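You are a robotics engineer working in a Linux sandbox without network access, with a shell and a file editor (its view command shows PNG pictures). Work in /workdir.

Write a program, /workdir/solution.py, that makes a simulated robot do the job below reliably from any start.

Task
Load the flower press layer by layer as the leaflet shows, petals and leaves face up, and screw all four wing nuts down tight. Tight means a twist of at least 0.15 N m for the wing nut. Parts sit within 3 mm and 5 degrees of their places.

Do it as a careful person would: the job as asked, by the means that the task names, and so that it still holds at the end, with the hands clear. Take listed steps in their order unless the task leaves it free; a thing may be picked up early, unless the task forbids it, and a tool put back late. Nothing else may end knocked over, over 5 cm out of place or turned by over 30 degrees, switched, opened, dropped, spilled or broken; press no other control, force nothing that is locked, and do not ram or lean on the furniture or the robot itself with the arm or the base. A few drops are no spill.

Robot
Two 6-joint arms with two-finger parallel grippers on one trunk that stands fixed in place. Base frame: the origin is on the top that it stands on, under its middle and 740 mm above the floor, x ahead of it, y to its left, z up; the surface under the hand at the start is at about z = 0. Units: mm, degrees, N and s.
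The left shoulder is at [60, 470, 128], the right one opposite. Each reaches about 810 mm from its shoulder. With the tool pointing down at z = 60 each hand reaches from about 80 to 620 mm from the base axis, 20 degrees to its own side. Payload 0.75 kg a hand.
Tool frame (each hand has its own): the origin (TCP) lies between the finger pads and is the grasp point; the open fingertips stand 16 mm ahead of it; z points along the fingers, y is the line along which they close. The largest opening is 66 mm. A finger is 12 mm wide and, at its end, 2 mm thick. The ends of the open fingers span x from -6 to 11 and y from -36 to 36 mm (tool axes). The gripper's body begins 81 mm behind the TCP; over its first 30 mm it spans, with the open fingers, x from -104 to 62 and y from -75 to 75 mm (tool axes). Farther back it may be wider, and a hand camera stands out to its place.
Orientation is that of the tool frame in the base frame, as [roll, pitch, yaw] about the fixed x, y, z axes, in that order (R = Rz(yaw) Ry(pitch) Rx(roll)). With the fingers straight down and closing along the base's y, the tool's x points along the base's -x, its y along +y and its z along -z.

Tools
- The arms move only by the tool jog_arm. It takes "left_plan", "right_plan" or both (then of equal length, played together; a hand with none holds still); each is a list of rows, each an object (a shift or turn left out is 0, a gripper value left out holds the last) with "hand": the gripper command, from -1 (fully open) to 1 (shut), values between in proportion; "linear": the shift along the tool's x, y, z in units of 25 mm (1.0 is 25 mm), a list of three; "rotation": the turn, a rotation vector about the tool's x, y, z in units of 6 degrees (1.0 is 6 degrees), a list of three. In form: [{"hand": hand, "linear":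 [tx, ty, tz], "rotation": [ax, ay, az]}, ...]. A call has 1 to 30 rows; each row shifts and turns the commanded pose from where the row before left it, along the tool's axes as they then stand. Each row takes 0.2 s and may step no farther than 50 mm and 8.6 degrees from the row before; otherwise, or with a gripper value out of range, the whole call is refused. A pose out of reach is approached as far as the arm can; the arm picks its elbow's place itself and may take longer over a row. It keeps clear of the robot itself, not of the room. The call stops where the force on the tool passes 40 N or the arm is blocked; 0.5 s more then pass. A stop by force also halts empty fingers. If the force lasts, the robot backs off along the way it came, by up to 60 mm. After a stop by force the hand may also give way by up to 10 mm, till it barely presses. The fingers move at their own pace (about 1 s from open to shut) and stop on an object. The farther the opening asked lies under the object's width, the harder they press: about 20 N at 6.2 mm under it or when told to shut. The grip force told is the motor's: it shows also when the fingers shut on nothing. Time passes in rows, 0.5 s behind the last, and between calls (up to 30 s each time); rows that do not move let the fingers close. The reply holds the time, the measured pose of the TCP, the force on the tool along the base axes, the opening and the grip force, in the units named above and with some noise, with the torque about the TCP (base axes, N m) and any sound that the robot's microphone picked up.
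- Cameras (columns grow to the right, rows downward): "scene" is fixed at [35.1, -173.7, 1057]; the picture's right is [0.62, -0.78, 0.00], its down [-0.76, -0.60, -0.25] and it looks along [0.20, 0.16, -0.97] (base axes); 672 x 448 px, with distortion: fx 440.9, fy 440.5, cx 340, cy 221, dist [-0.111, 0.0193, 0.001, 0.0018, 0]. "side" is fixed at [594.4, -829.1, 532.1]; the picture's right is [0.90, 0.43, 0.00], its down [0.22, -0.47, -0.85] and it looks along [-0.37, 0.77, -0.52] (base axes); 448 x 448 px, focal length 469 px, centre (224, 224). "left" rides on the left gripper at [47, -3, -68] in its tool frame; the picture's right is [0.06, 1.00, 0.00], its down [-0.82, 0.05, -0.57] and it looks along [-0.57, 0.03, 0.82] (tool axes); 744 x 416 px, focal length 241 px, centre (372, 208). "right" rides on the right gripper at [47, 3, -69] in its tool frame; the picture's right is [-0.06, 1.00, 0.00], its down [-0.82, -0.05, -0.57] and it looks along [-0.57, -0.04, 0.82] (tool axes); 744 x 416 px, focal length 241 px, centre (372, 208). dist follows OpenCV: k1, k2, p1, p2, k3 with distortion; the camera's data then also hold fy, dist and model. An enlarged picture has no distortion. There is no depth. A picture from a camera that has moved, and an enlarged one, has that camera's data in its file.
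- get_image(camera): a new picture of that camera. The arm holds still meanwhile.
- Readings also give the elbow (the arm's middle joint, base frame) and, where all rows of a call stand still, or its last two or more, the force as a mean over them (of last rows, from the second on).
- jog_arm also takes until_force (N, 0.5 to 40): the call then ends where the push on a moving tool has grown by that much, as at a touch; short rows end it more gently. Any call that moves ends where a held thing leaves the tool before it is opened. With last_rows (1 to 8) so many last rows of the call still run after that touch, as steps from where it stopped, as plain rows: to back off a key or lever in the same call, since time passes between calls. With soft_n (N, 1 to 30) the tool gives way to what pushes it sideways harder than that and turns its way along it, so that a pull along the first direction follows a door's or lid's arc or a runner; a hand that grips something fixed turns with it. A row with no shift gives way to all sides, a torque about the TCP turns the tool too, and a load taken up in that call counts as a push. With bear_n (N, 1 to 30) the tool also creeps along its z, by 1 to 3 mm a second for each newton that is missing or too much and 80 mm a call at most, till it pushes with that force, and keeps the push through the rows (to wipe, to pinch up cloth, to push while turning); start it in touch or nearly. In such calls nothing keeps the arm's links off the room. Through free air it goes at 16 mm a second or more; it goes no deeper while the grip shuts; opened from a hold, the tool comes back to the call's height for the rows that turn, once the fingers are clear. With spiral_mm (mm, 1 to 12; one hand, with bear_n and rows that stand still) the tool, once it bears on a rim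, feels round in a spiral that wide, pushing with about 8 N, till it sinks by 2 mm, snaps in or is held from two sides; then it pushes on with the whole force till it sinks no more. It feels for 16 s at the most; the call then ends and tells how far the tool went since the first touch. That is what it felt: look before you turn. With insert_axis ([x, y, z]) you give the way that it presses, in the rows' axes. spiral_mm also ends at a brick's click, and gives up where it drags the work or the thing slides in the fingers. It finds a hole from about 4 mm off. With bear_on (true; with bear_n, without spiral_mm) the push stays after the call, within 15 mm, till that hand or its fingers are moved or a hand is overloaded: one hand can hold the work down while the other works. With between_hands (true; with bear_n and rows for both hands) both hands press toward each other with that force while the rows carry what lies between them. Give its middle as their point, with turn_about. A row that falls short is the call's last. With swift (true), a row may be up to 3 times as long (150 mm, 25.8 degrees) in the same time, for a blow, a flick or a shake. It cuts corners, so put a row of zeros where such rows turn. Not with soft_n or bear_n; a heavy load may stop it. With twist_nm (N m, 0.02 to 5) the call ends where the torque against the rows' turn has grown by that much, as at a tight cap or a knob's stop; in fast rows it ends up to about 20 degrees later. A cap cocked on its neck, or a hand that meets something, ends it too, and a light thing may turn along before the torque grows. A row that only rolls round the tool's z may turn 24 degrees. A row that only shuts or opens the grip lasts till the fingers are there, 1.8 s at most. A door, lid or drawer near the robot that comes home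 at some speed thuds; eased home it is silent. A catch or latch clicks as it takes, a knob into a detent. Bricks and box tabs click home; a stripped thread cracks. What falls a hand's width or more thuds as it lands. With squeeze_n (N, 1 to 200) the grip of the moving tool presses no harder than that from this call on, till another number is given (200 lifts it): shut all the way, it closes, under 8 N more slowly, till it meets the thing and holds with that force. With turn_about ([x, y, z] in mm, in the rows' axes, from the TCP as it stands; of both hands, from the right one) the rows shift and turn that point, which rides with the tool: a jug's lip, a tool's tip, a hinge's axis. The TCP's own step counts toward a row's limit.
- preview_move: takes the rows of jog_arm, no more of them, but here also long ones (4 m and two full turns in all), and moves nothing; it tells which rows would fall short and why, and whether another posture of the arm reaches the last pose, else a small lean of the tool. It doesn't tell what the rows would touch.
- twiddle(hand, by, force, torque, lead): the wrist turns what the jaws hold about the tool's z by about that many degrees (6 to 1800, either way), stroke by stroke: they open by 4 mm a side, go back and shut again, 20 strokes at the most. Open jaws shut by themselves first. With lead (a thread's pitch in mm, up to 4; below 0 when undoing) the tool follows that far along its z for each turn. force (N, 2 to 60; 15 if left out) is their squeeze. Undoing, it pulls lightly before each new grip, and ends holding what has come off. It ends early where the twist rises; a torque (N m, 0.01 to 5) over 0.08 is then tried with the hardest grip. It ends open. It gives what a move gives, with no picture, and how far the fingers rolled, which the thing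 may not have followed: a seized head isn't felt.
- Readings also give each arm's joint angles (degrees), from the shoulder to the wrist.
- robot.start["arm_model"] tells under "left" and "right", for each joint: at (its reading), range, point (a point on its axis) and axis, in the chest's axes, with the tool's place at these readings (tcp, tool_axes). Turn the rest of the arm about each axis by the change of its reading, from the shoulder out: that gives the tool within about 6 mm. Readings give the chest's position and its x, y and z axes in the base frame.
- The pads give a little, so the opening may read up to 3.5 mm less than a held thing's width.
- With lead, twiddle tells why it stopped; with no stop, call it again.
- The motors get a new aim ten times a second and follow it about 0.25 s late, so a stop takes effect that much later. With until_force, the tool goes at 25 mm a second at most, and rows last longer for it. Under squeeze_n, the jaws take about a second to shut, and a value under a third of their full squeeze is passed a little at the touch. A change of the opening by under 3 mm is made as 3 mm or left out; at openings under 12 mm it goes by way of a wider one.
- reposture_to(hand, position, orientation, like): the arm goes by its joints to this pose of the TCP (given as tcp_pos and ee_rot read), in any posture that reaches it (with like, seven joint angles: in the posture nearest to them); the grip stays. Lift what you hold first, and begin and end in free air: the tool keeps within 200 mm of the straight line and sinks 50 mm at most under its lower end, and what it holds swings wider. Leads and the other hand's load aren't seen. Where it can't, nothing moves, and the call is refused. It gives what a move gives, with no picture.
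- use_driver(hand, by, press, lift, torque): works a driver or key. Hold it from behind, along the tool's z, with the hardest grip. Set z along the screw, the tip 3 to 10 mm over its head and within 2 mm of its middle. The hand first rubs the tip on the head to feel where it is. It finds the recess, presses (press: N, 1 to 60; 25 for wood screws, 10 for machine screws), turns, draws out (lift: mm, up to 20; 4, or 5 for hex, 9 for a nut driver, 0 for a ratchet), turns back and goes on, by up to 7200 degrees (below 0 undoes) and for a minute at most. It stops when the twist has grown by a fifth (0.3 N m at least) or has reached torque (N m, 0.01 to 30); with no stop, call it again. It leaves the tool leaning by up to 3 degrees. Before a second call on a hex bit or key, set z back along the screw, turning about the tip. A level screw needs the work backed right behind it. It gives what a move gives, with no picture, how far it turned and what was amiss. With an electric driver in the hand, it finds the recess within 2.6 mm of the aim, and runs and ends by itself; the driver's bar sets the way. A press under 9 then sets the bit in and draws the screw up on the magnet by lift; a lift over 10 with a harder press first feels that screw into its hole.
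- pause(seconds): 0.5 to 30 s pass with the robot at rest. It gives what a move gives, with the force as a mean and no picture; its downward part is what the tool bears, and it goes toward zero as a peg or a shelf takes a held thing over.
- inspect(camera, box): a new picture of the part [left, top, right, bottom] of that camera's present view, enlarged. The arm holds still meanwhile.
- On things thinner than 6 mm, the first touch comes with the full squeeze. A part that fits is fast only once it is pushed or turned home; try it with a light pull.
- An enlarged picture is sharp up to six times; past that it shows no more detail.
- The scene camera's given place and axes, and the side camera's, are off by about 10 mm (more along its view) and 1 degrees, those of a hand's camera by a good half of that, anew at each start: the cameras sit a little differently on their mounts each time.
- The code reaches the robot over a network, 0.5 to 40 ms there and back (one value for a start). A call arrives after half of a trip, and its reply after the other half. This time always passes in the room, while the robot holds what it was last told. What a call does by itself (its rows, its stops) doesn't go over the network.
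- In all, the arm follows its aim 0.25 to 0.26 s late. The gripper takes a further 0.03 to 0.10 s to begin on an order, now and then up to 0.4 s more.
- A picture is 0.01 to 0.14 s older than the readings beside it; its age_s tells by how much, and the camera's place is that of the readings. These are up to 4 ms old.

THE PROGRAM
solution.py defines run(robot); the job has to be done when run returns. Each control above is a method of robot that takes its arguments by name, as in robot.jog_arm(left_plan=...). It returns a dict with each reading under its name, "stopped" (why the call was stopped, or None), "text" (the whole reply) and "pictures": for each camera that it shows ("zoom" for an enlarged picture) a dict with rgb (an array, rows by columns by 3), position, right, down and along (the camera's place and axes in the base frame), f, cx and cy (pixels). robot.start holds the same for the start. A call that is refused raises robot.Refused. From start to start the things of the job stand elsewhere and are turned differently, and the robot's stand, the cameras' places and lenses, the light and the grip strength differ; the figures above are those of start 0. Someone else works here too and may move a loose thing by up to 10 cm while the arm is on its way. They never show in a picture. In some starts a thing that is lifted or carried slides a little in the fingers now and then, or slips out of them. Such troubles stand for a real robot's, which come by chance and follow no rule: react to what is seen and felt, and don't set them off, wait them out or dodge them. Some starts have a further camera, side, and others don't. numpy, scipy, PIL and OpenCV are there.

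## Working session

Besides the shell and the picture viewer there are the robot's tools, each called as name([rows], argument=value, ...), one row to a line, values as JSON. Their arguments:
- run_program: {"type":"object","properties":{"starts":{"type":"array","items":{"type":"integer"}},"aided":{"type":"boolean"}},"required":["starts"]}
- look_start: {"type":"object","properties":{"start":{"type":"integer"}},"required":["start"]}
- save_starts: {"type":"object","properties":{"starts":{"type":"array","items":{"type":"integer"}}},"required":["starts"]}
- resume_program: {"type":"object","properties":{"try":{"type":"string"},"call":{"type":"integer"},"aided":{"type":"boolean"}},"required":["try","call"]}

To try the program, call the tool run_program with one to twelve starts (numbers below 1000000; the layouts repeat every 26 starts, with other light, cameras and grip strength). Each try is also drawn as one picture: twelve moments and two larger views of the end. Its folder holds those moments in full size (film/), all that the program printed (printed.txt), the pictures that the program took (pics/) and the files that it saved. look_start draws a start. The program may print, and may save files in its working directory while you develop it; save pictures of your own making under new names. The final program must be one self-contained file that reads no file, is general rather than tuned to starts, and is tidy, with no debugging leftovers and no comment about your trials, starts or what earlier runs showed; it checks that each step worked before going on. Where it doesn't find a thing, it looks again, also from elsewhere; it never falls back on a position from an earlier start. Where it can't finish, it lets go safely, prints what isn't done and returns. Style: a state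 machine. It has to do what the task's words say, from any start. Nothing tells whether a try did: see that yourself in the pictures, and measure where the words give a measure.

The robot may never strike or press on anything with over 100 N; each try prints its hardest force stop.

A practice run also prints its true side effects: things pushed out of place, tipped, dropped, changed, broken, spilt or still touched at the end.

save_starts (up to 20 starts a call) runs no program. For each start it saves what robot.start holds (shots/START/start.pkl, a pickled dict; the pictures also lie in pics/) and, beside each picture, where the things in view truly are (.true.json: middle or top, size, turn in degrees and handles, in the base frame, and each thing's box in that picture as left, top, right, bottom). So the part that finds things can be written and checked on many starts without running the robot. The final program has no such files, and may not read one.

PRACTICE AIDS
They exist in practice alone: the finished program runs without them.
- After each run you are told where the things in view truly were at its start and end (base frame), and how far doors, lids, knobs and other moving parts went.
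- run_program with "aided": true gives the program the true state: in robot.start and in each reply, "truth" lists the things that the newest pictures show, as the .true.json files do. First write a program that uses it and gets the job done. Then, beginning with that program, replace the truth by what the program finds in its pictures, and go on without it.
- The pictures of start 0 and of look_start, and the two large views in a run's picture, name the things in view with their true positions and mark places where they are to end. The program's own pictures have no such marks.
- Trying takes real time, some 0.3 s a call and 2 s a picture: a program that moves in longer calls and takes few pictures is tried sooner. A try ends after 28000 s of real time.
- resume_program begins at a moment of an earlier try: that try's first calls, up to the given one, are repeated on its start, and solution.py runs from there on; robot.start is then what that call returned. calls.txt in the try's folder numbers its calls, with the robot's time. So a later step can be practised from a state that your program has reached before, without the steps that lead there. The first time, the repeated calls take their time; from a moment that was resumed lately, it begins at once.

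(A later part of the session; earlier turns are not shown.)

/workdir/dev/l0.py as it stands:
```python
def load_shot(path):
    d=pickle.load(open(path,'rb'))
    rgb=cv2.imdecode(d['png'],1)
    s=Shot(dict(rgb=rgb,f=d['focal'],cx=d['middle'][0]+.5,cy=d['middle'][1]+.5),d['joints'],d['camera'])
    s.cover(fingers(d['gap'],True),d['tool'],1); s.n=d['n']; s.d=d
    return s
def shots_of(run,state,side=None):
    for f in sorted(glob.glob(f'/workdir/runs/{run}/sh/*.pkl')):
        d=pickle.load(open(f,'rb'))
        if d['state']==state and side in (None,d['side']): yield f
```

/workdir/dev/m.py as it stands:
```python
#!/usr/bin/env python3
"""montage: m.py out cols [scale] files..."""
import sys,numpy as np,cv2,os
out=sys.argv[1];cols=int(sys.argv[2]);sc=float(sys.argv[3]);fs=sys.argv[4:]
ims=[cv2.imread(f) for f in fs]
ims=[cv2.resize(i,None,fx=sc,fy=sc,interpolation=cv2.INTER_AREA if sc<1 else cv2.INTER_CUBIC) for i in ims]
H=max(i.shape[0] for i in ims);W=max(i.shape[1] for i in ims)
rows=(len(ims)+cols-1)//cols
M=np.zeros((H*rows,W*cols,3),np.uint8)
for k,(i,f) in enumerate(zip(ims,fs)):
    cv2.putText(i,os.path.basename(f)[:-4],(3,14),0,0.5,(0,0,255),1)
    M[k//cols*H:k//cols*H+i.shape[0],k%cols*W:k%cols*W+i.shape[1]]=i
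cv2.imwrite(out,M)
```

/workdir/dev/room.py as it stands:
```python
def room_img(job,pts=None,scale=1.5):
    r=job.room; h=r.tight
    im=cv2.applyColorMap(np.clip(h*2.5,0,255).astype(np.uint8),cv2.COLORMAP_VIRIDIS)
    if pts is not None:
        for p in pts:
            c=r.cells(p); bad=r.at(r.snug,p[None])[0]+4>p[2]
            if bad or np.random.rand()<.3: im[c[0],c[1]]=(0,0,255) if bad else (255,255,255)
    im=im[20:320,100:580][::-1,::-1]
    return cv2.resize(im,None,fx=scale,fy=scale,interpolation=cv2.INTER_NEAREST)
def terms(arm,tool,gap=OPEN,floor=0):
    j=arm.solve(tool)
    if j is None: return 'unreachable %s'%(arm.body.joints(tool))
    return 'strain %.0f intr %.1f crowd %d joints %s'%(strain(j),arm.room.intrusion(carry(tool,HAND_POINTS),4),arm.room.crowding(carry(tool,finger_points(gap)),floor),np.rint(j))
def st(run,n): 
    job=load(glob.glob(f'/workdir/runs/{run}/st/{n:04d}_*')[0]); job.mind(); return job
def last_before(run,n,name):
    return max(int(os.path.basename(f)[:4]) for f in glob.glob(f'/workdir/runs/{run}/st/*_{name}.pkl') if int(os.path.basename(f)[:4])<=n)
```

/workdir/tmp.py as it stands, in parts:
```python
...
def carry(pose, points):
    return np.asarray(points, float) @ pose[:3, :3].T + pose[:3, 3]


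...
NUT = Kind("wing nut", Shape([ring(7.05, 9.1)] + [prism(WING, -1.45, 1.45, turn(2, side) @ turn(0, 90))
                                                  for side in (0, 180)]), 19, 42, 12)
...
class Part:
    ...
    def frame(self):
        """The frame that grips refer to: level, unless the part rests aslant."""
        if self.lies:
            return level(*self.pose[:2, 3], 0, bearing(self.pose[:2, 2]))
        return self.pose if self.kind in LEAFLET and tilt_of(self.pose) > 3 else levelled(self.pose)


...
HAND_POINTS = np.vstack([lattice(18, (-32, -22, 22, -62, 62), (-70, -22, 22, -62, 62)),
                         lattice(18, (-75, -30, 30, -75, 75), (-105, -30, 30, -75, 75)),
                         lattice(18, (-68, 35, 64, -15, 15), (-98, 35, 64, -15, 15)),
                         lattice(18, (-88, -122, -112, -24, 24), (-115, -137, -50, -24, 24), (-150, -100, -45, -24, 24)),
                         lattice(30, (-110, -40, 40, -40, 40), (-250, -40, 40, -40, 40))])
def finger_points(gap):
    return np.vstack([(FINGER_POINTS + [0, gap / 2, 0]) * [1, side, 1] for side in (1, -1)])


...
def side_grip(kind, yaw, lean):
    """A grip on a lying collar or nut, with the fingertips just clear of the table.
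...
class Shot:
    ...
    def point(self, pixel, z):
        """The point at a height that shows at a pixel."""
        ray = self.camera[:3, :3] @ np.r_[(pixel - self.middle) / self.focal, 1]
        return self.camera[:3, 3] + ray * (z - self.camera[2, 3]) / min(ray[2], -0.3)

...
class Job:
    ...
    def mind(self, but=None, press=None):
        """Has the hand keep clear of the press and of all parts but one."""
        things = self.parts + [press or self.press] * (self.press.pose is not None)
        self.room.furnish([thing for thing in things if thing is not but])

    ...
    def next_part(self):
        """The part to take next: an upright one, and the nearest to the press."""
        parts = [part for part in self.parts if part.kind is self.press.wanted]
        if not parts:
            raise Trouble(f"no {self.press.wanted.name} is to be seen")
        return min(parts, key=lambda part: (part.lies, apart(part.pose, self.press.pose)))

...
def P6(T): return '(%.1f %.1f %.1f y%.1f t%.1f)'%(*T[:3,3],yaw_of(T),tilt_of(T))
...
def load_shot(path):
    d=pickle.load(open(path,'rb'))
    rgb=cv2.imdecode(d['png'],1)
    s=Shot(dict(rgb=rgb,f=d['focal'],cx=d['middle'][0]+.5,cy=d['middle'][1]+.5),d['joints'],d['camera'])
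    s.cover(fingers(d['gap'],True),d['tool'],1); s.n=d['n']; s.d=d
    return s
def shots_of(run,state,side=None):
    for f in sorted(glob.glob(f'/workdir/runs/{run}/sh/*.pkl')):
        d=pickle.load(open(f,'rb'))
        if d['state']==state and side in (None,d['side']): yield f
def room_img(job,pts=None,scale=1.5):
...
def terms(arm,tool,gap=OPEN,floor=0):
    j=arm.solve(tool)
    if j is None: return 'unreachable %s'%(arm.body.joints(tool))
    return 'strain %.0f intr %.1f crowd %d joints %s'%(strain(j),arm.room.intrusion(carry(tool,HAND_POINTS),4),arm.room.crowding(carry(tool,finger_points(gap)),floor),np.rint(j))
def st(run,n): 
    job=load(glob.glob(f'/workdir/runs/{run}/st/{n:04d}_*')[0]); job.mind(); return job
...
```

View /workdir/v/a.jpg

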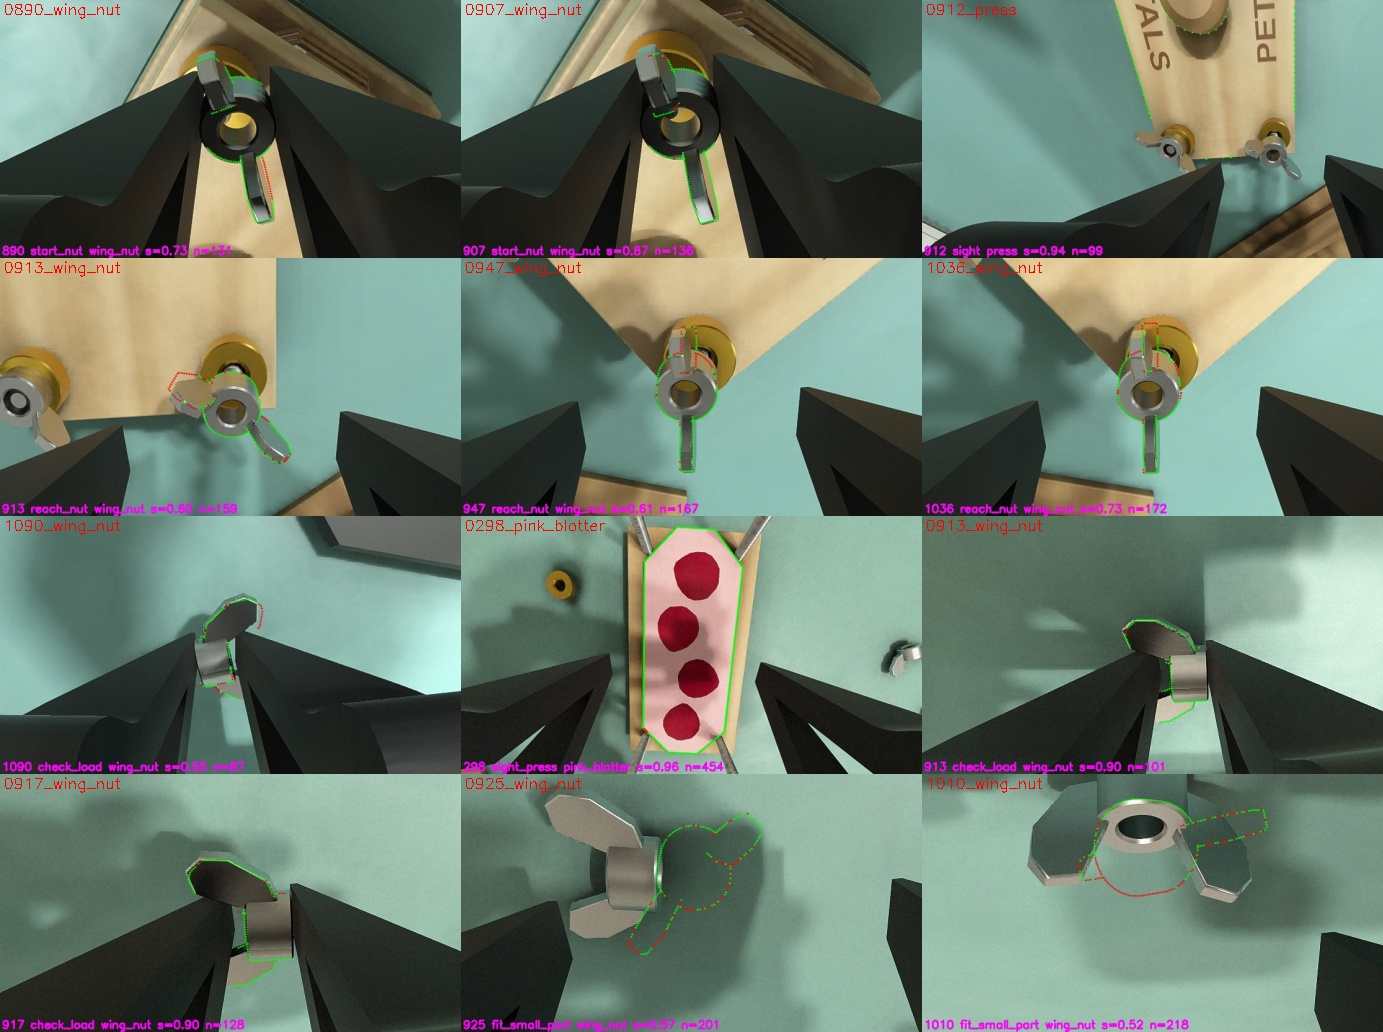

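```bash
cd /workdir && cat > dev/t1.py <<'E'
def show(job,part):
    kind=part.kind; job.mind(part); arm=job.right
    print(kind.name,P6(part.pose),'frame',P6(part.frame))
    for yaw in range(0,360,90):
        for lean in (-28,-14,0,14,28):
            print('  ',yaw,lean,terms(arm,part.frame@side_grip(kind,yaw,lean),part.opening))
job=st('046_start7',1075); show(job,job.parts[-1])
job=st('046_start5',899); show(job,job.next_part())
job=st('046_start4',860); 
for p in job.parts: print(p.kind.name,P6(p.pose))
show(job,job.next_part())
E
cat solution.py dev/l0.py dev/room.py dev/t1.py > tmp.py && python3 tmp.py; grep -v "^    \[" runs/046_start4/trace.txt | cut -c1-400 | sed -n '1,32p'
```

```text
wing nut (214.9 -423.9 5.8 y-123.1 t88.0) frame (214.9 -423.9 0.0 y146.9 t0.0)
   0 -28 unreachable [ 60.71 -23.17 165.21 -37.99  47.12 -56.1 ]
   0 -14 unreachable [ 39.31 -27.38 162.49 -18.68  42.03 -92.41]
   0 0 unreachable [  20.82  -23.2   158.1     1.3    44.68 -125.39]
   0 14 strain 7 intr 0.0 crowd 38 joints [   8.  -15.  153.   13.   53. -146.]
   0 28 strain 8 intr 0.0 crowd 23 joints [  -0.   -4.  147.   18.   62. -157.]
   90 -28 unreachable [-21.55 -28.62 168.45  44.05  42.    69.54]
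   90 -14 unreachable [  0.48 -29.02 163.45  19.77  38.68 110.58]
   90 0 unreachable [ 15.9  -21.97 157.22   1.3   44.33 139.69]
   90 14 strain 9 intr 0.0 crowd 0 joints [ 25. -12. 150.  -7.  54. 155.]
   90 28 strain 13 intr 0.0 crowd 0 joints [ 31.  -2. 143. -11.  64. 163.]
   180 -28 strain 0 intr 0.0 crowd 19 joints [ -1.  -3. 146.  18.  62.  22.]
   180 -14 strain 6 intr 0.0 crowd 22 joints [  6. -13. 152.  13.  53.  33.]
   180 0 unreachable [ 18.41 -22.06 157.28   1.3   44.36  52.2 ]
   180 14 unreachable [ 36.04 -27.22 161.87 -18.42  41.68  84.12]
   180 28 unreachable [ 57.4  -24.49 164.92 -38.17  47.05 120.34]
   270 -28 strain 0 intr 0.0 crowd 0 joints [ 32.  -0. 142. -11.  64. -16.]
   270 -14 strain 3 intr 0.0 crowd 0 joints [ 27. -11. 149.  -7.  54. -24.]
   270 0 unreachable [ 17.74 -20.55 156.15   1.3   43.98 -38.46]
   270 14 unreachable [  3.4  -28.28 162.5   19.27  38.21 -66.16]
   270 28 unreachable [ -17.77  -29.43  167.78   43.79   41.41 -106.26]
wing nut (408.3 -102.0 6.9 y149.5 t89.5) frame (408.3 -102.0 0.0 y59.5 t0.0)
   0 -28 unreachable None
   0 -14 strain 21 intr 0.0 crowd 0 joints [ 50.  54.  45.  -8.  93. -12.]
   0 0 strain 0 intr 22.7 crowd 0 joints [ 49.  41.  68.  -5.  69. -13.]
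   0 14 strain 0 intr 27.3 crowd 0 joints [ 48.  32.  85.  -0.  47. -17.]
   0 28 strain 12 intr 34.4 crowd 0 joints [ 46.  27.  99.  10.  26. -27.]
   90 -28 strain 0 intr 46.0 crowd 0 joints [ 60.  38.  79. -36.  64. -78.]
   90 -14 strain 0 intr 14.1 crowd 0 joints [ 55.  37.  77. -20.  64. -91.]
   90 0 strain 0 intr 0.0 crowd 0 joints [  49.   38.   74.   -5.   67. -103.]
   90 14 strain 0 intr 0.0 crowd 0 joints [  44.   41.   69.    9.   73. -112.]
   90 28 strain 0 intr 0.0 crowd 0 joints [  39.   46.   63.   21.   81. -119.]
   180 -28 strain 14 intr 38.2 crowd 0 joints [ 46.  26. 101.  11.  25. 151.]
   180 -14 strain 13 intr 29.2 crowd 0 joints [ 48.  31.  88.  -0.  46. 163.]
   180 0 unreachable [ 49.03  39.65  71.29  -4.83  67.69 167.  ]
   180 14 unreachable [ 50.13  51.56  49.71  -7.59  91.1  168.32]
   180 28 unreachable None
   270 -28 strain 0 intr 0.0 crowd 0 joints [38. 47. 62. 21. 82. 61.]
   270 -14 strain 0 intr 0.0 crowd 0 joints [43. 42. 68.  9. 73. 67.]
   270 0 strain 0 intr 0.0 crowd 0 joints [48. 39. 73. -5. 67. 76.]
   270 14 strain 0 intr 8.5 crowd 0 joints [ 54.  37.  76. -20.  64.  88.]
   270 28 strain 0 intr 24.2 crowd 0 joints [ 59.  38.  79. -36.  64. 101.]
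wing nut (198.5 -219.1 6.8 y86.7 t82.9)
wing nut (369.3 -329.5 6.7 y126.6 t91.3)
wing nut (138.7 -249.1 6.8 y-100.1 t89.5)
wing nut (77.5 -45.6 6.5 y-147.1 t87.3)
wing nut (77.5 -45.6 6.5 y-147.1 t87.3) frame (77.5 -45.6 0.0 y123.1 t0.0)
   0 -28 strain 0 intr 58.2 crowd 26 joints [ 96.  42.  71. -13.  90. -25.]
   0 -14 strain 0 intr 51.7 crowd 17 joints [ 93.  33.  84.  -8.  74. -27.]
   0 0 strain 0 intr 45.2 crowd 7 joints [ 90.  25.  96.  -0.  57. -33.]
   0 14 strain 0 intr 42.7 crowd 3 joints [ 86.  20. 107.  12.  42. -46.]
   0 28 strain 8 intr 43.2 crowd 1 joints [ 81.  16. 116.  37.  30. -72.]
   90 -28 strain 0 intr 58.2 crowd 40 joints [101.  19. 112. -39.  42. -84.]
   90 -14 strain 0 intr 37.7 crowd 28 joints [  95.   20.  107.  -17.   46. -107.]
   90 0 strain 0 intr 31.2 crowd 15 joints [  89.   23.   99.   -0.   55. -124.]
   90 14 strain 0 intr 25.1 crowd 8 joints [  84.   29.   91.   11.   68. -134.]
   90 28 strain 0 intr 22.3 crowd 0 joints [  80.   36.   83.   20.   81. -140.]
   180 -28 strain 8 intr 40.0 crowd 0 joints [ 80.  16. 118.  39.  30. 106.]
   180 -14 strain 0 intr 44.6 crowd 1 joints [ 85.  19. 108.  13.  41. 133.]
   180 0 strain 0 intr 45.2 crowd 2 joints [ 89.  24.  98.  -0.  56. 146.]
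   180 14 strain 2 intr 49.8 crowd 4 joints [ 93.  32.  86.  -8.  73. 152.]
   180 28 strain 5 intr 56.9 crowd 9 joints [ 95.  41.  73. -13.  90. 155.]
   270 -28 strain 0 intr 30.3 crowd 0 joints [79. 37. 81. 19. 81. 40.]
   270 -14 strain 0 intr 27.1 crowd 1 joints [83. 30. 90. 11. 68. 45.]
   270 0 strain 0 intr 31.2 crowd 5 joints [88. 24. 98. -0. 56. 55.]
   270 14 strain 0 intr 35.8 crowd 12 joints [ 94.  20. 106. -17.  47.  72.]
   270 28 strain 0 intr 44.9 crowd 23 joints [100.  19. 112. -39.  42.  94.]
[2 0s] == PREPARE right L0 C0 N0 
[10 12s] == FIND_PRESS right L0 C0 N0 
[18 23s] == CALIBRATE right L0 C0 N0 (332.3 76.8 0.0 y159.1 t0.0)
[32 54s] misfits [10.  0.  4.  2.  1.  0.  1.  2.  3.  5.] [-0.   -0.19  0.5   0.35  1.39 -0.95  0.    0.04  0.05 -0.14 -0.23  0.   -3.4   3.24  3.87  0.   -0.01  0.    0.    0.    0.43]
[32 54s] == SURVEY right L0 C0 N0 (327.7 77.1 0.0 y159.9 t0.0)
[56 87s] parts top board(439.1 -98.4 -1.2 y106.0 t0.0) collar(273.7 -87.1 0.3 y-0.0 t0.1) wing nut(290.4 -128.4 6.8 y88.0 t89.6) collar(356.4 -217.1 -0.1 y0.0 t0.0) collar(153.9 166.6 -0.3 y0.0 t0.2) wing nut(366.6 -326.0 6.6 y127.3 t91.7) wing nut(134.5 -249.9 7.1 y-99.0 t89.3) wing nut(70.4 -47.3 6.3 y-145.1 t87.5) collar(80.0 -199.7 0.8 y0.0 t0.1)
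[57 94s] == CALIBRATE left L0 C0 N0 (327.7 77.1 0.0 y159.9 t0.0)
[75 143s] misfits [10.  5.  4.  2.  2.  1.  2.  3.  2.  5. 15.  3.  2.  1.  3.  7.  2.  4.] [ 1.04  0.39 -0.29 -2.13 -0.86  0.67  0.   -0.07  0.11 -0.28  0.04  0.    1.76 -0.12  1.83 -0.    0.   -0.   -0.07 -1.5  -0.62]
[77 153s] == SURVEY right L0 C0 N0 (336.6 74.8 0.0 y159.0 t0.0)
[101 184s] parts top board(444.6 -102.3 -1.4 y105.1 t0.0) collar(279.3 -88.4 0.1 y0.0 t0.1) wing nut(296.3 -130.4 10.4 y87.5 t108.9) collar(359.6 -220.3 -0.2 y0.0 t0.1) collar(163.9 166.8 -0.3 y-0.0 t0.1) wing nut(369.3 -329.0 6.7 y126.6 t91.4) wing nut(138.4 -249.0 6.5 y-100.4 t89.4) wing nut(77.0 -45.7 6.6 y-146.2 t87.1) collar(84.1 -198.1 0.6 y-0.0 t0.1)
[102 191s] == SURVEY left L0 C0 N0 (336.6 74.8 0.0 y159.0 t0.0)
[116 214s] parts card(258.5 232.8 16.1 y0.5 t0.0) white blotter(433.2 239.0 17.5 y3.6 t0.0) pink blotter(430.0 330.6 17.4 y0.7 t0.0) green blotter(423.8 509.4 15.4 y3.5 t0.0) pad(427.7 420.8 15.0 y2.1 t0.0) card(251.3 413.9 17.1 y3.6 t0.0) card(254.8 323.2 16.5 y2.1 t0.0)
[116 214s] == MOVE_PRESS left L0 C0 N0 (336.6 74.8 0.0 y159.0 t0.0)
[128 239s]    creep 3 calls, miss [-0.33 -0.42 -0.17]
[141 254s]    creep 4 calls, miss [-0.23 -0.47 -0.29]
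[144 257s] == MOVE_PRESS right L0 C0 N0 (336.6 74.8 0.0 y159.0 t0.0)
[155 273s]    creep 4 calls, miss [-0.27 -0.75  0.46]
[168 289s]    creep 4 calls, miss [ 0.46  0.53 -0.4 ]
[171 293s] !! TROUBLE the wing nut has not stayed where it was put
[171 293s] == RECOVER right L0 C0 N0 (336.6 74.8 0.0 y159.0 t0.0)
[173 296s] == FIND_PRESS right L0 C0 N0 (336.6 74.8 0.0 y159.0 t0.0)
[177 300s] == SURVEY right L0 C0 N0 (336.9 74.4 0.0 y158.9 t0.0)
[201 331s] parts top board(444.9 -102.8 -1.4 y105.0 t0.0) wing nut(195.3 -177.2 10.1 y85.5 t119.4) collar(266.2 -188.7 0.4 y0.0 t0.1) collar(360.3 -220.3 -0.1 y0.0 t0.0) collar(164.6 167.5 -0.3 y-0.0 t0.1) wing nut(369.3 -329.5 6.7 y126.6 t91.3) wing nut(138.7 -249.1 6.8 y-100.1 t89.5) wing nut(77.5 -45.6 6.5 y-147.1 t87.3) collar(84.5 -198.9 0.7 y0.0 t0.1)
[201 331s] == MOVE_PRESS right L0 C0 N0 (336.9 74.4 0.0 y158.9 t0.0)
[225 377s] == FIND_PRESS left L0 C0 N0 (228.0 -0.3 0.5 y-171.0 t0.0)
[229 381s] == MOVE_PRESS left L0 C0 N0 (223.9 6.6 0.0 y-162.6 t0.0)
[249 417s] == FIND_PRESS right L0 C0 N0 (234.8 -51.5 0.3 y155.4 t0.0)
[254 427s] == SIGHT_PRESS left L0 C0 N0 (231.0 -56.9 0.0 y160.4 t0.0)
[258 437s] == LAY_LAYER left L0 C0 N0 (232.2 -57.8 1.6 y160.3 t0.0)
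[267 456s]    creep 3 calls, miss [ 0.38  0.11 -0.24]
[289 494s] == SIGHT_PRESS left L0 C0 N0 (232.2 -57.8 1.6 y160.3 t0.0)
[293 497s] == LAY_LAYER left L1 C0 N0 (232.2 -57.6 1.4 y160.3 t0.0)
```

```bash
cd /workdir && cat > dev/t1.py <<'E'
job=st('046_start4',860); p=job.next_part(); job.mind(p)
a=room_img(job,np.vstack([carry(p.frame@side_grip(NUT,0,14),HAND_POINTS),carry(p.frame@side_grip(NUT,0,14),finger_points(50))]),1.4)
job=st('046_start7',1075); p=job.parts[-1]; job.mind(p)
b=room_img(job,np.vstack([carry(p.frame@side_grip(NUT,180,-28),finger_points(50))]),1.4)
cv2.imwrite('v/r1.jpg',a); cv2.imwrite('v/r2.jpg',b)
fs=list(shots_of('046_start4','SURVEY','right'))
out=[]
for f in fs:
    s=load_shot(f)
    if s.d['box'] is not None and 177<s.n<201: 
        c=s.point(s.middle,0); print(s.n,c)
        if c[0]<200: cv2.imwrite(f'v/s{len(out)}.jpg',s.rgb[...,::-1]); out.append(1)
E
cat solution.py dev/l0.py dev/room.py dev/t1.py > tmp.py && python3 tmp.py; python3 dev/m.py v/a.jpg 2 1 v/r1.jpg v/r2.jpg v/s0.jpg v/s1.jpg
```

```text
179 [ 506.1  -180.73   -0.  ]
184 [406.66 276.91   0.  ]
187 [675.59 232.68   0.  ]
189 [ 721.23 -182.3     0.  ]
192 [ 679.2  -411.16   -0.  ]
194 [ 500.06 -412.23    0.  ]
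196 [ 296.83 -538.64    0.  ]
199 [ 338.84 -152.08    0.  ][ WARN:0@0.009] global loadsave.cpp:275 findDecoder imread_('v/s0.jpg'): can't open/read file: check file path/integrity
[ WARN:0@0.009] global loadsave.cpp:275 findDecoder imread_('v/s1.jpg'): can't open/read file: check file path/integrity
Traceback (most recent call last):
  File "/workdir/dev/m.py", line 6, in <module>
    ims=[cv2.resize(i,None,fx=sc,fy=sc,interpolation=cv2.INTER_AREA if sc<1 else cv2.INTER_CUBIC) for i in ims]
         ~~~~~~~~~~^^^^^^^^^^^^^^^^^^^^^^^^^^^^^^^^^^^^^^^^^^^^^^^^^^^^^^^^^^^^^^^^^^^^^^^^^^^^^^
cv2.error: OpenCV(4.12.0) /io/opencv/modules/imgproc/src/resize.cpp:4208: error: (-215:Assertion failed) !ssize.empty() in function 'resize'
```

View /workdir/v/a.jpg

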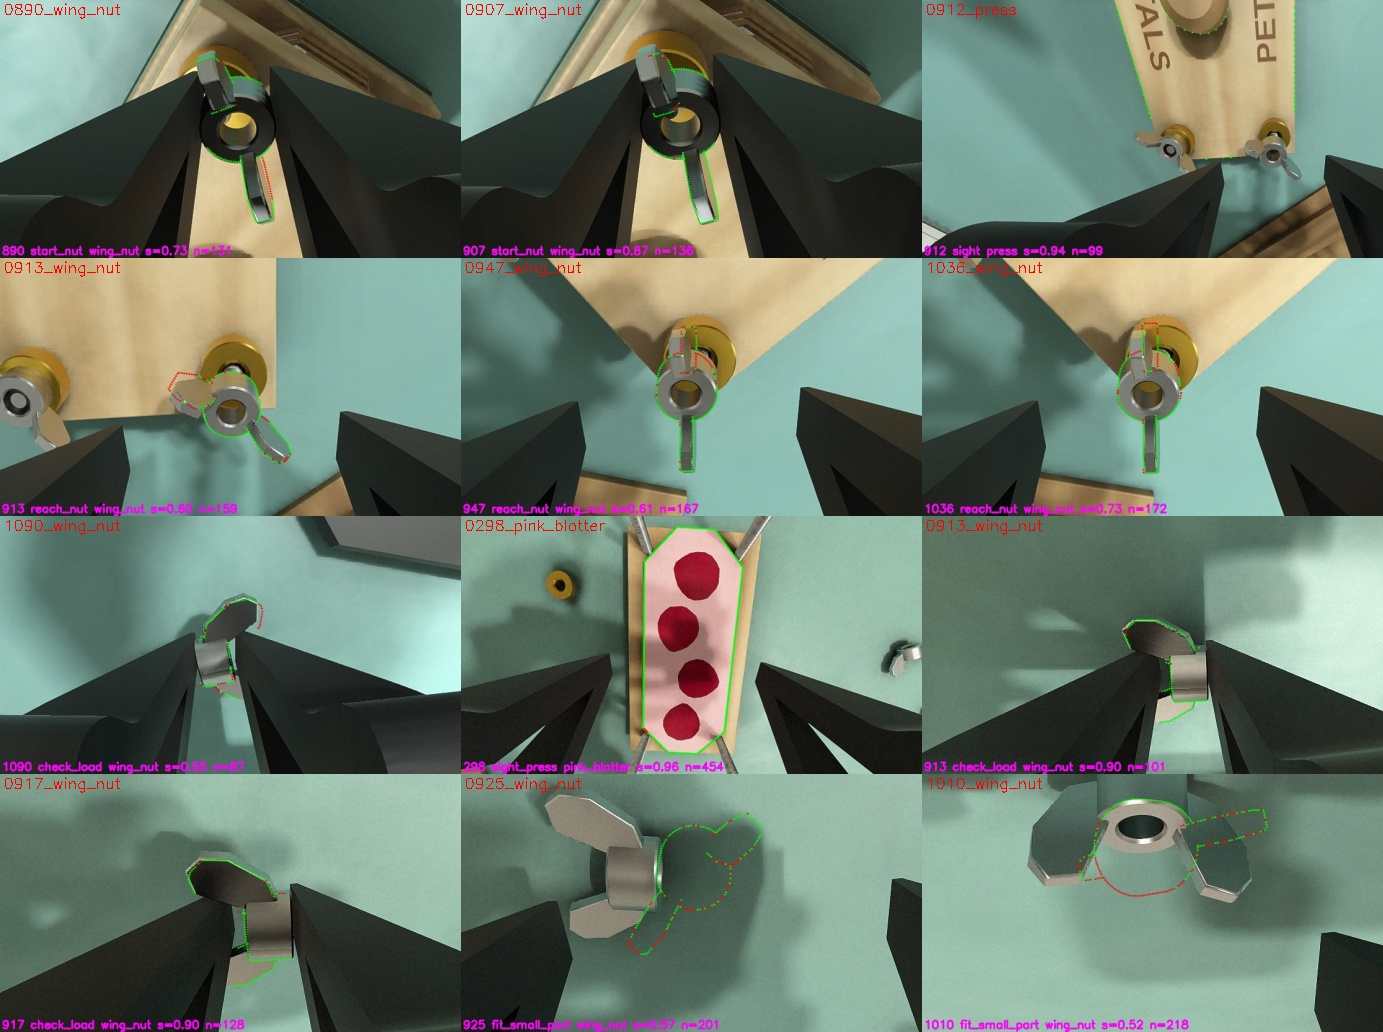

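```bash
cd /workdir && cat > dev/t1.py <<'E'
for k,n in enumerate((196,199)):
    s=load_shot(f'/workdir/runs/046_start4/sh/{n:04d}.pkl'); cv2.imwrite(f'v/s{k}.jpg',s.rgb[...,::-1])
E
cat solution.py dev/l0.py dev/room.py dev/t1.py > tmp.py && python3 tmp.py; python3 dev/m.py v/a.jpg 2 0.9 v/r1.jpg v/r2.jpg v/s0.jpg v/s1.jpg shots/4/pics/*scene.png shots/7/pics/*scene.png
```

```text
(no output)
```

View /workdir/v/a.jpg

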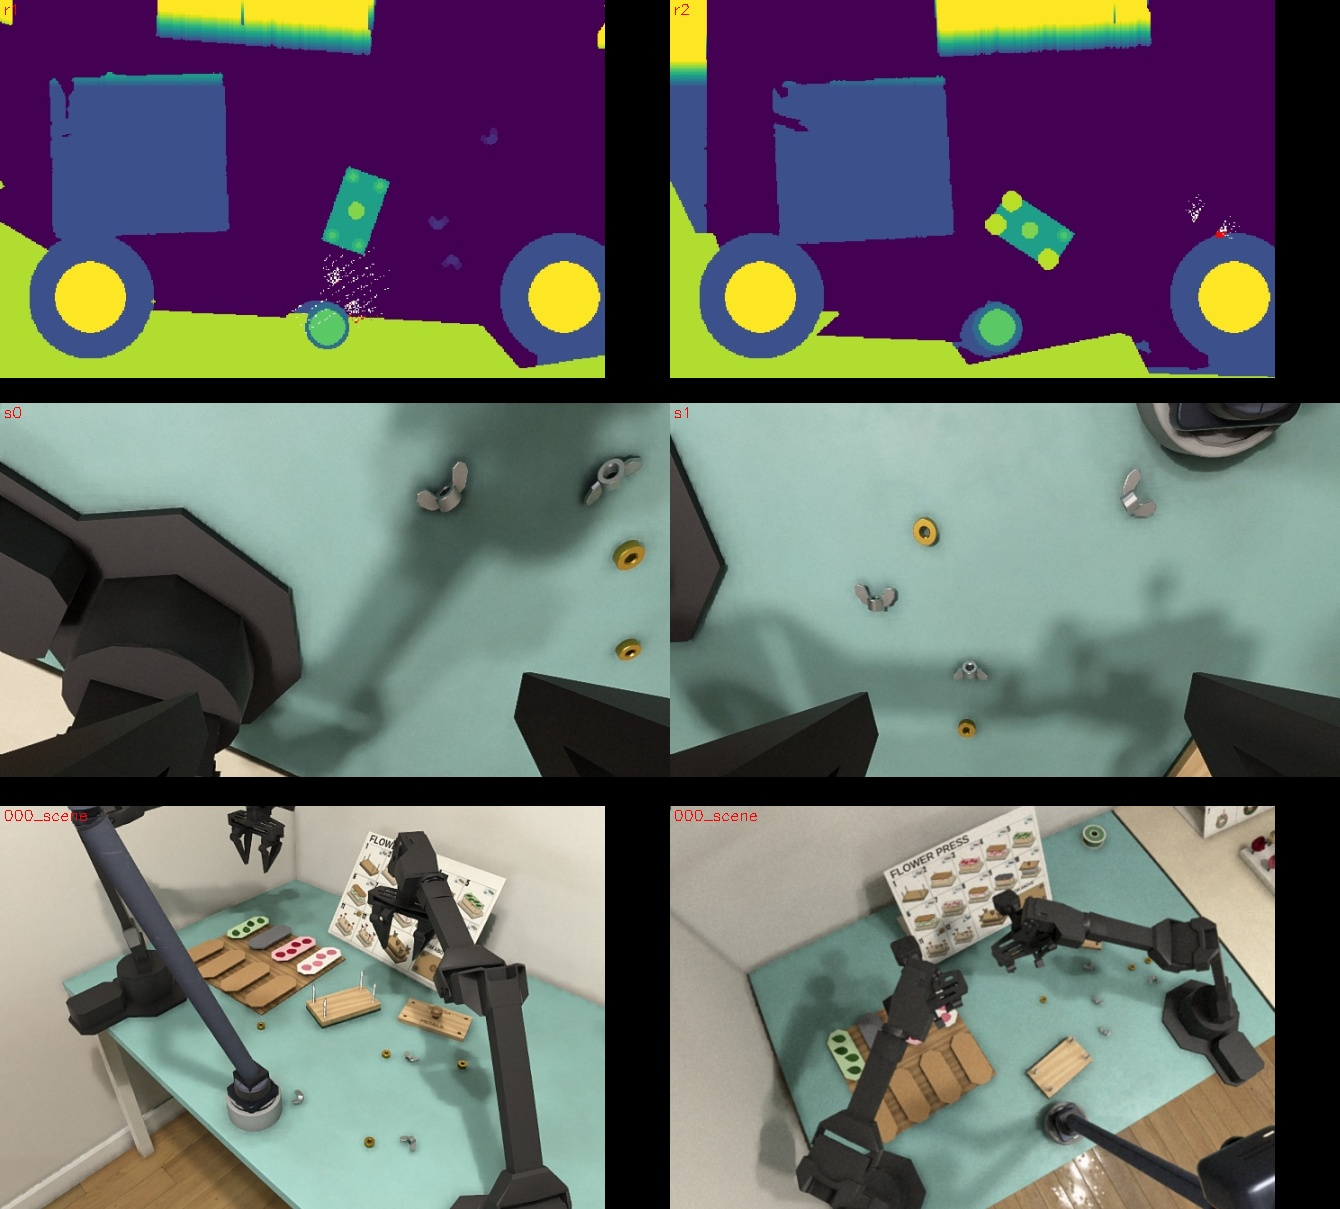

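```bash
cd /workdir && grep -l "held thing left" runs/*/log.txt | while read f; do echo "## $f"; grep -n -B7 "held thing left" $f | grep -v inspect | cut -c1-175 | sed 's/\[[-0-9., ]*\] \[[-0-9., ]*\] \[[-0-9., ]*\] \([0-9.]* [0-9.]*\)/ \1/' | tail -14; done | head -120
```

```text
## runs/028_start9/log.txt
53-608 jog_arm 1055.5 right 9 {} [311.3, 15.2, 76.1]  43.1 0.1
54-609 jog_arm 1057.2 right 1 {'squeeze_n': 15} [311.4, 14.5, 73.9]  27.6 12.0
55-610 jog_arm 1059.5 right 8 {'twist_nm': 0.25} [310.9, 14.4, 74.0]  27.2 15.4
57-612 jog_arm 1060.5 right 1 {} [311.0, 14.4, 74.0]  42.9 0.1
58-613 jog_arm 1062.8 right 9 {} [311.5, 15.0, 75.3]  42.9 0.1
59-614 jog_arm 1064.4 right 1 {'squeeze_n': 15} [311.6, 14.5, 75.4]  27.4 16.2
60:615 jog_arm 1065.8 right 8 {'twist_nm': 0.25} [311.8, 15.3, 74.7]  17.1 13.9 stopped in row
## runs/035_start5/log.txt
207-207 jog_arm 310.7 right 1 {} [39.5, -136.8, 326.3]  30.0 0.1 head pan, tilt: [5.5, 61.5]
208-208 jog_arm 315.3 right 20 {} [369.3, -101.4, 108.4]  30.0 0.0 head pan, tilt: [5.5, 61.5]
210-210 jog_arm 317.7 right 9 {} [370.9, -98.5, 95.3]  30.0 0.0 head pan, tilt: [5.5, 61.5]
211-211 jog_arm 320.1 right 9 {} [369.7, -98.1, 94.0]  30.0 0.1 head pan, tilt: [5.5, 61.5]
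212-212 jog_arm 322.4 right 9 {} [369.0, -98.5, 46.6]  30.0 0.0 head pan, tilt: [5.5, 61.5]
213-213 jog_arm 324.9 right 1 {'squeeze_n': 12} [368.7, -99.1, 44.3]  5.3 12.9 head pan, tilt: [5
214:214 jog_arm 328.0 right 21 {} [309.2, -51.3, 41.3]  0.0 20.3 head pan, tilt: [5.5, 61.5] stoppe
--
246-246 jog_arm 364.6 right 1 {} [130.9, -162.4, 329.8]  30.0 0.0 head pan, tilt: [5.5, 61.5]
247-247 jog_arm 368.1 right 15 {} [308.7, -98.5, 110.8]  30.0 0.1 head pan, tilt: [5.5, 61.5]
249-249 jog_arm 370.5 right 9 {} [307.0, -100.3, 96.6]  30.0 0.1 head pan, tilt: [5.5, 61.5]
250-250 jog_arm 372.9 right 9 {} [306.4, -99.5, 41.9]  30.0 0.0 head pan, tilt: [5.5, 61.5]
251-251 jog_arm 375.5 right 1 {'squeeze_n': 12} [305.2, -99.9, 39.7]  5.3 13.6 head pan, tilt: [
252:252 jog_arm 378.5 right 16 {} [255.3, -57.1, 39.6]  0.0 20.4 head pan, tilt: [5.5, 61.5] st
## runs/035_start9/log.txt
54-54 jog_arm 100.9 right 1 {} [68.2, -126.6, 326.2]  30.0 0.0
55-55 jog_arm 104.5 right 15 {} [254.9, -101.3, 111.6]  30.0 0.0
57-57 jog_arm 106.9 right 9 {} [254.8, -101.9, 95.7]  30.0 0.0
58-58 jog_arm 109.2 right 9 {} [254.3, -101.7, 45.0]  30.0 0.0
59-59 jog_arm 112.0 right 1 {'squeeze_n': 12} [254.7, -101.6, 44.1]  5.3 13.2
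60:60 jog_arm 114.6 right 8 {} [217.8, -128.2, 37.4]  0.0 26.2 stopped in row 8 (right hand): the 
## runs/036_start0/log.txt
194-194 get_image 295.1 right 0 {}      
195-195 get_image 295.1 right 0 {}      
196-196 jog_arm 297.6 right 9 {} [355.2, -114.5, 42.0]  65.5 0.1
197-197 jog_arm 299.0 right 1 {'squeeze_n': 200} [355.2, -114.7, 41.7]  61.2 20.2
198:198 jog_arm 302.7 right 17 {} [328.0, -74.1, 40.9]  0.0 15.0 stopped in row 13 (right hand)
--
234-234 jog_arm 352.4 right 9 {} [356.6, -104.6, 95.4]  66.0 0.1
235-235 jog_arm 354.7 right 9 {} [356.0, -105.5, 95.3]  66.0 0.1
236-236 jog_arm 357.0 right 9 {} [355.4, -105.3, 95.7]  66.0 0.0
237-237 get_image 357.0 right 0 {}      
238-238 get_image 357.0 right 0 {}      
239-239 jog_arm 359.4 right 9 {} [354.4, -103.4, 42.5]  66.0 0.1
240-240 jog_arm 360.9 right 1 {'squeeze_n': 200} [354.7, -104.5, 42.1]  61.2 20.4
241:241 jog_arm 364.0 right 18 {} [350.1, -95.5, 37.1]  3.5 20.0 stopped in row 12 (right hand)
## runs/036_start1/log.txt
165-165 jog_arm 246.3 right 1 {'squeeze_n': 200} [333.9, -56.7, 44.2]  61.2 29.0
166:166 jog_arm 250.0 right 29 {} [284.1, -47.8, 34.3]  0.0 21.3 stopped in row 13 (right hand): the
--
198-198 jog_arm 286.1 right 16 {} [330.2, -58.2, 118.2]  66.0 0.1
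200-200 jog_arm 288.5 right 9 {} [330.9, -58.5, 99.8]  66.0 0.1
203-203 jog_arm 291.1 right 10 {} [330.9, -58.8, 44.7]  66.0 0.2
204-204 jog_arm 292.6 right 1 {'squeeze_n': 200} [331.0, -59.0, 43.8]  61.2 28.8
205:205 jog_arm 296.0 right 28 {} [284.5, -49.7, 35.5]  0.0 20.0 stopped in row 12 (right hand): th
--
239-239 jog_arm 339.8 right 9 {} [330.0, -57.2, 102.0]  65.5 0.0
240-240 jog_arm 342.1 right 9 {} [329.5, -59.8, 97.5]  65.5 0.0
243-243 jog_arm 344.6 right 9 {} [330.7, -59.4, 46.9]  65.5 0.2
244-244 jog_arm 346.0 right 1 {'squeeze_n': 200} [331.0, -59.7, 46.4]  61.2 28.6
245:245 jog_arm 349.5 right 28 {} [283.2, -50.8, 35.2]  0.0 21.9 stopped in row 13 (right hand): t
## runs/036_start12/log.txt
222:222 jog_arm 360.4 right 19 {} [268.9, -79.8, 35.2]  0.0 22.3 stopped in row 11 (right hand)
--
257-257 jog_arm 409.3 right 9 {} [276.0, -39.2, 99.1]  66.0 0.2
259-259 jog_arm 411.7 right 9 {} [275.7, -37.8, 96.8]  66.0 0.1
260-260 jog_arm 414.0 right 9 {} [275.8, -38.2, 99.3]  66.0 0.0
262-262 jog_arm 416.6 right 10 {} [274.4, -38.5, 42.8]  66.0 0.1
263-263 jog_arm 418.0 right 1 {'squeeze_n': 200} [274.3, -38.5, 42.6]  61.2 30.0
264:264 jog_arm 421.0 right 17 {} [239.1, -82.6, 33.0]  0.0 23.9 stopped in row 11 (right hand):
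--
295-295 jog_arm 461.2 right 19 {} [260.9, -48.8, 119.0]  65.5 0.0
297-297 jog_arm 463.6 right 9 {} [259.8, -48.6, 99.4]  65.5 0.1
300-300 jog_arm 466.2 right 10 {} [259.1, -47.1, 44.9]  65.5 0.0
301-301 jog_arm 467.6 right 1 {'squeeze_n': 200} [258.6, -47.0, 44.6]  61.2 30.2
302:302 jog_arm 470.6 right 14 {} [233.1, -94.4, 35.3]  0.0 21.2 stopped in row 11 (right hand)
## runs/036_start2/log.txt
--
164-164 jog_arm 309.5 right 9 {} [222.5, 27.0, 102.2]  66.0 0.0
165-165 jog_arm 311.8 right 9 {} [222.4, 26.9, 102.2]  66.0 0.0
166-166 jog_arm 314.1 right 9 {} [222.2, 26.0, 98.5]  66.0 0.0
169-169 jog_arm 316.6 right 9 {} [221.8, 26.1, 48.1]  66.0 0.0
170-170 jog_arm 318.0 right 1 {'squeeze_n': 200} [221.8, 26.1, 48.1]  61.2 32.7
171:171 jog_arm 322.6 right 28 {} [202.1, -74.6, 39.1]  0.0 16.9 stopped in row 18 (right hand):
--
206-206 jog_arm 370.7 right 9 {} [218.2, -33.1, 103.8]  66.0 0.1
207-207 jog_arm 373.0 right 9 {} [217.0, -35.8, 102.0]  66.0 0.0
208-208 jog_arm 375.3 right 9 {} [216.6, -37.4, 102.1]  66.0 0.1
211-211 jog_arm 378.0 right 10 {} [216.4, -36.4, 45.2]  66.0 0.0
212-212 jog_arm 379.4 right 1 {'squeeze_n': 200} [216.6, -36.6, 45.0]  61.2 33.1
213:213 jog_arm 383.3 right 18 {} [182.8, -108.4, 37.0]  0.0 25.4 stopped in row 15 (right hand)
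## runs/036_start22/log.txt
229-229 jog_arm 367.6 right 9 {} [207.1, -102.3, 98.6]  66.0 0.1
230-230 get_image 367.6 right 0 {}      
231-231 get_image 367.6 right 0 {}      
232-232 jog_arm 370.0 right 9 {} [207.5, -100.5, 43.5]  66.0 0.0
233-233 jog_arm 371.4 right 1 {'squeeze_n': 200} [207.0, -101.5, 42.9]  61.2 32.9
234:234 jog_arm 374.7 right 26 {} [198.9, -68.2, 42.7]  0.0 25.1 stopped in row 12 (right hand):
--
266-266 jog_arm 421.6 right 18 {} [194.7, -104.8, 119.8]  66.0 0.0
268-268 jog_arm 423.9 right 9 {} [195.9, -105.0, 98.4]  66.0 0.1
269-269 get_image 423.9 right 0 {}      
270-270 get_image 423.9 right 0 {}      
271-271 jog_arm 426.3 right 9 {} [195.6, -104.8, 44.9]  66.0 0.1
272-272 jog_arm 427.8 right 1 {'squeeze_n': 200} [195.5, -105.1, 44.4]  61.2 33.1
273:273 jog_arm 431.2 right 26 {} [192.8, -73.3, 45.1]  5.1 33.2 stopped in row 12 (right hand):
## runs/036_start23/log.txt
163:163 jog_arm 255.9 right 30 {} [366.4, -179.9, 41.9]  5.3 27.5 stopped in row 16 (right hand):
--
196-196 jog_arm 297.0 right 9 {} [390.1, -199.3, 101.5]  66.0 0.1
197-197 jog_arm 299.4 right 9 {} [390.1, -197.4, 100.0]  66.0 0.0
198-198 jog_arm 301.7 right 9 {} [389.4, -197.8, 98.9]  66.0 0.0
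201-201 jog_arm 304.2 right 9 {} [390.3, -198.4, 47.7]  66.0 0.1
202-202 jog_arm 305.7 right 1 {'squeeze_n': 200} [390.1, -198.1, 47.5]  61.2 27.0
203:203 jog_arm 309.7 right 30 {} [360.5, -176.5, 41.3]  0.8 19.9 stopped in row 16 (right hand): t
--
277-277 jog_arm 417.6 right 17 {} [381.9, -186.3, 121.0]  66.0 0.0
279-279 jog_arm 420.1 right 9 {} [383.4, -185.4, 100.1]  66.0 0.0
282-282 jog_arm 422.6 right 9 {} [384.4, -186.1, 46.5]  66.0 0.1
283-283 jog_arm 424.0 right 1 {'squeeze_n': 200} [384.0, -185.8, 46.0]  61.2 27.1
284:284 jog_arm 429.0 right 30 {} [317.0, -164.5, 40.7]  0.0 20.5 stopped in row 17 (right hand): t
```

```bash
cd /workdir && sed -n '/^\[4[6-9][0-9] .*LAY_LAYER/,/^\[5[6-9][0-9] /p' runs/046_start4/trace.txt | grep -v "find_sheets" | cut -c1-200 | head -70; grep -h -i "slid\|slip" runs/*/printed.txt runs/*/calls.txt 2>/dev/null | sort | uniq -c | sort -rn | head
```

```text
[479 785s] == LAY_LAYER left L6 C0 N0 (232.2 -57.7 1.2 y160.3 t0.0)
[479 785s] !! TROUBLE no card is to be seen
[479 785s] == RECOVER left L6 C0 N0 (232.2 -57.7 1.2 y160.3 t0.0)
[481 788s] == FIND_PRESS left L6 C0 N0 (232.2 -57.7 1.2 y160.3 t0.0)
    [485] find_press press s=0.88 n=557 (232.3 -56.9 2.5 y160.5 t0.7) 
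[485 796s] == SURVEY left L6 C0 N0 (232.3 -56.9 0.0 y160.5 t0.0)
[499 818s] parts pad(427.1 420.9 14.7 y2.1 t0.0) card(248.1 503.8 15.7 y0.6 t0.0)
[499 818s] == SIGHT_PRESS left L6 C0 N0 (232.3 -56.9 0.0 y160.5 t0.0)
    [502] sight_press card s=0.92 n=441 (231.2 -56.4 36.4 y160.1 t0.5) 
    [503] sight press s=0.89 n=412 (231.6 -57.8 1.8 y160.3 t0.5) 
[503 829s] == LAY_LAYER left L6 C0 N0 (232.2 -57.6 1.8 y160.3 t0.0)
    [506] pick card s=0.89 n=430 (246.8 503.3 15.6 y0.4 t0.0) 
    [512] pick card s=0.93 n=449 (246.9 503.1 14.8 y0.5 t0.1) 
[515 854s]    creep 3 calls, miss [-0.05  0.15 -0.36]
    [519] check_load card s=0.81 n=349 (243.8 502.6 31.3 y0.6 t0.4) 
    [523] check_load card s=0.98 n=375 (260.1 36.9 98.7 y161.3 t10.1) 
    [524] lay_layer press s=0.93 n=153 (231.4 -57.9 1.3 y160.4 t0.5) 
    [528] check_load card s=0.73 n=376 (226.8 -59.9 103.6 y160.6 t10.1) 
[528 875s] !! TROUBLE the card hangs aslant in the fingers
[528 875s] == RECOVER left L6 C0 N0 (232.2 -57.6 1.8 y160.3 t0.0)
[537 900s] == FIND_PRESS left L6 C0 N0 (232.2 -57.6 1.8 y160.3 t0.0)
    [540] find_press press s=0.90 n=556 (232.6 -56.9 2.7 y160.5 t0.7) 
[540 906s] == SURVEY left L6 C0 N0 (232.6 -56.9 0.0 y160.5 t0.0)
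[554 929s] parts pad(427.6 420.8 14.8 y2.0 t0.0) card(252.0 502.9 16.2 y0.6 t0.0)
[554 929s] == SIGHT_PRESS left L6 C0 N0 (232.6 -56.9 0.0 y160.5 t0.0)
    [557] sight_press card s=0.94 n=433 (231.4 -56.2 36.4 y160.1 t0.4) 
    [558] sight press s=0.87 n=415 (231.8 -57.7 1.6 y160.3 t0.5) 
[558 940s] == LAY_LAYER left L6 C0 N0 (232.3 -57.5 1.6 y160.3 t0.0)
    [561] pick card s=0.87 n=426 (250.7 502.2 15.4 y0.7 t0.2) 
    [565] pick card s=0.95 n=450 (250.8 501.9 15.0 y0.7 t0.3) 
[568 961s]    creep 3 calls, miss [ 0.41  0.25 -0.08]
```

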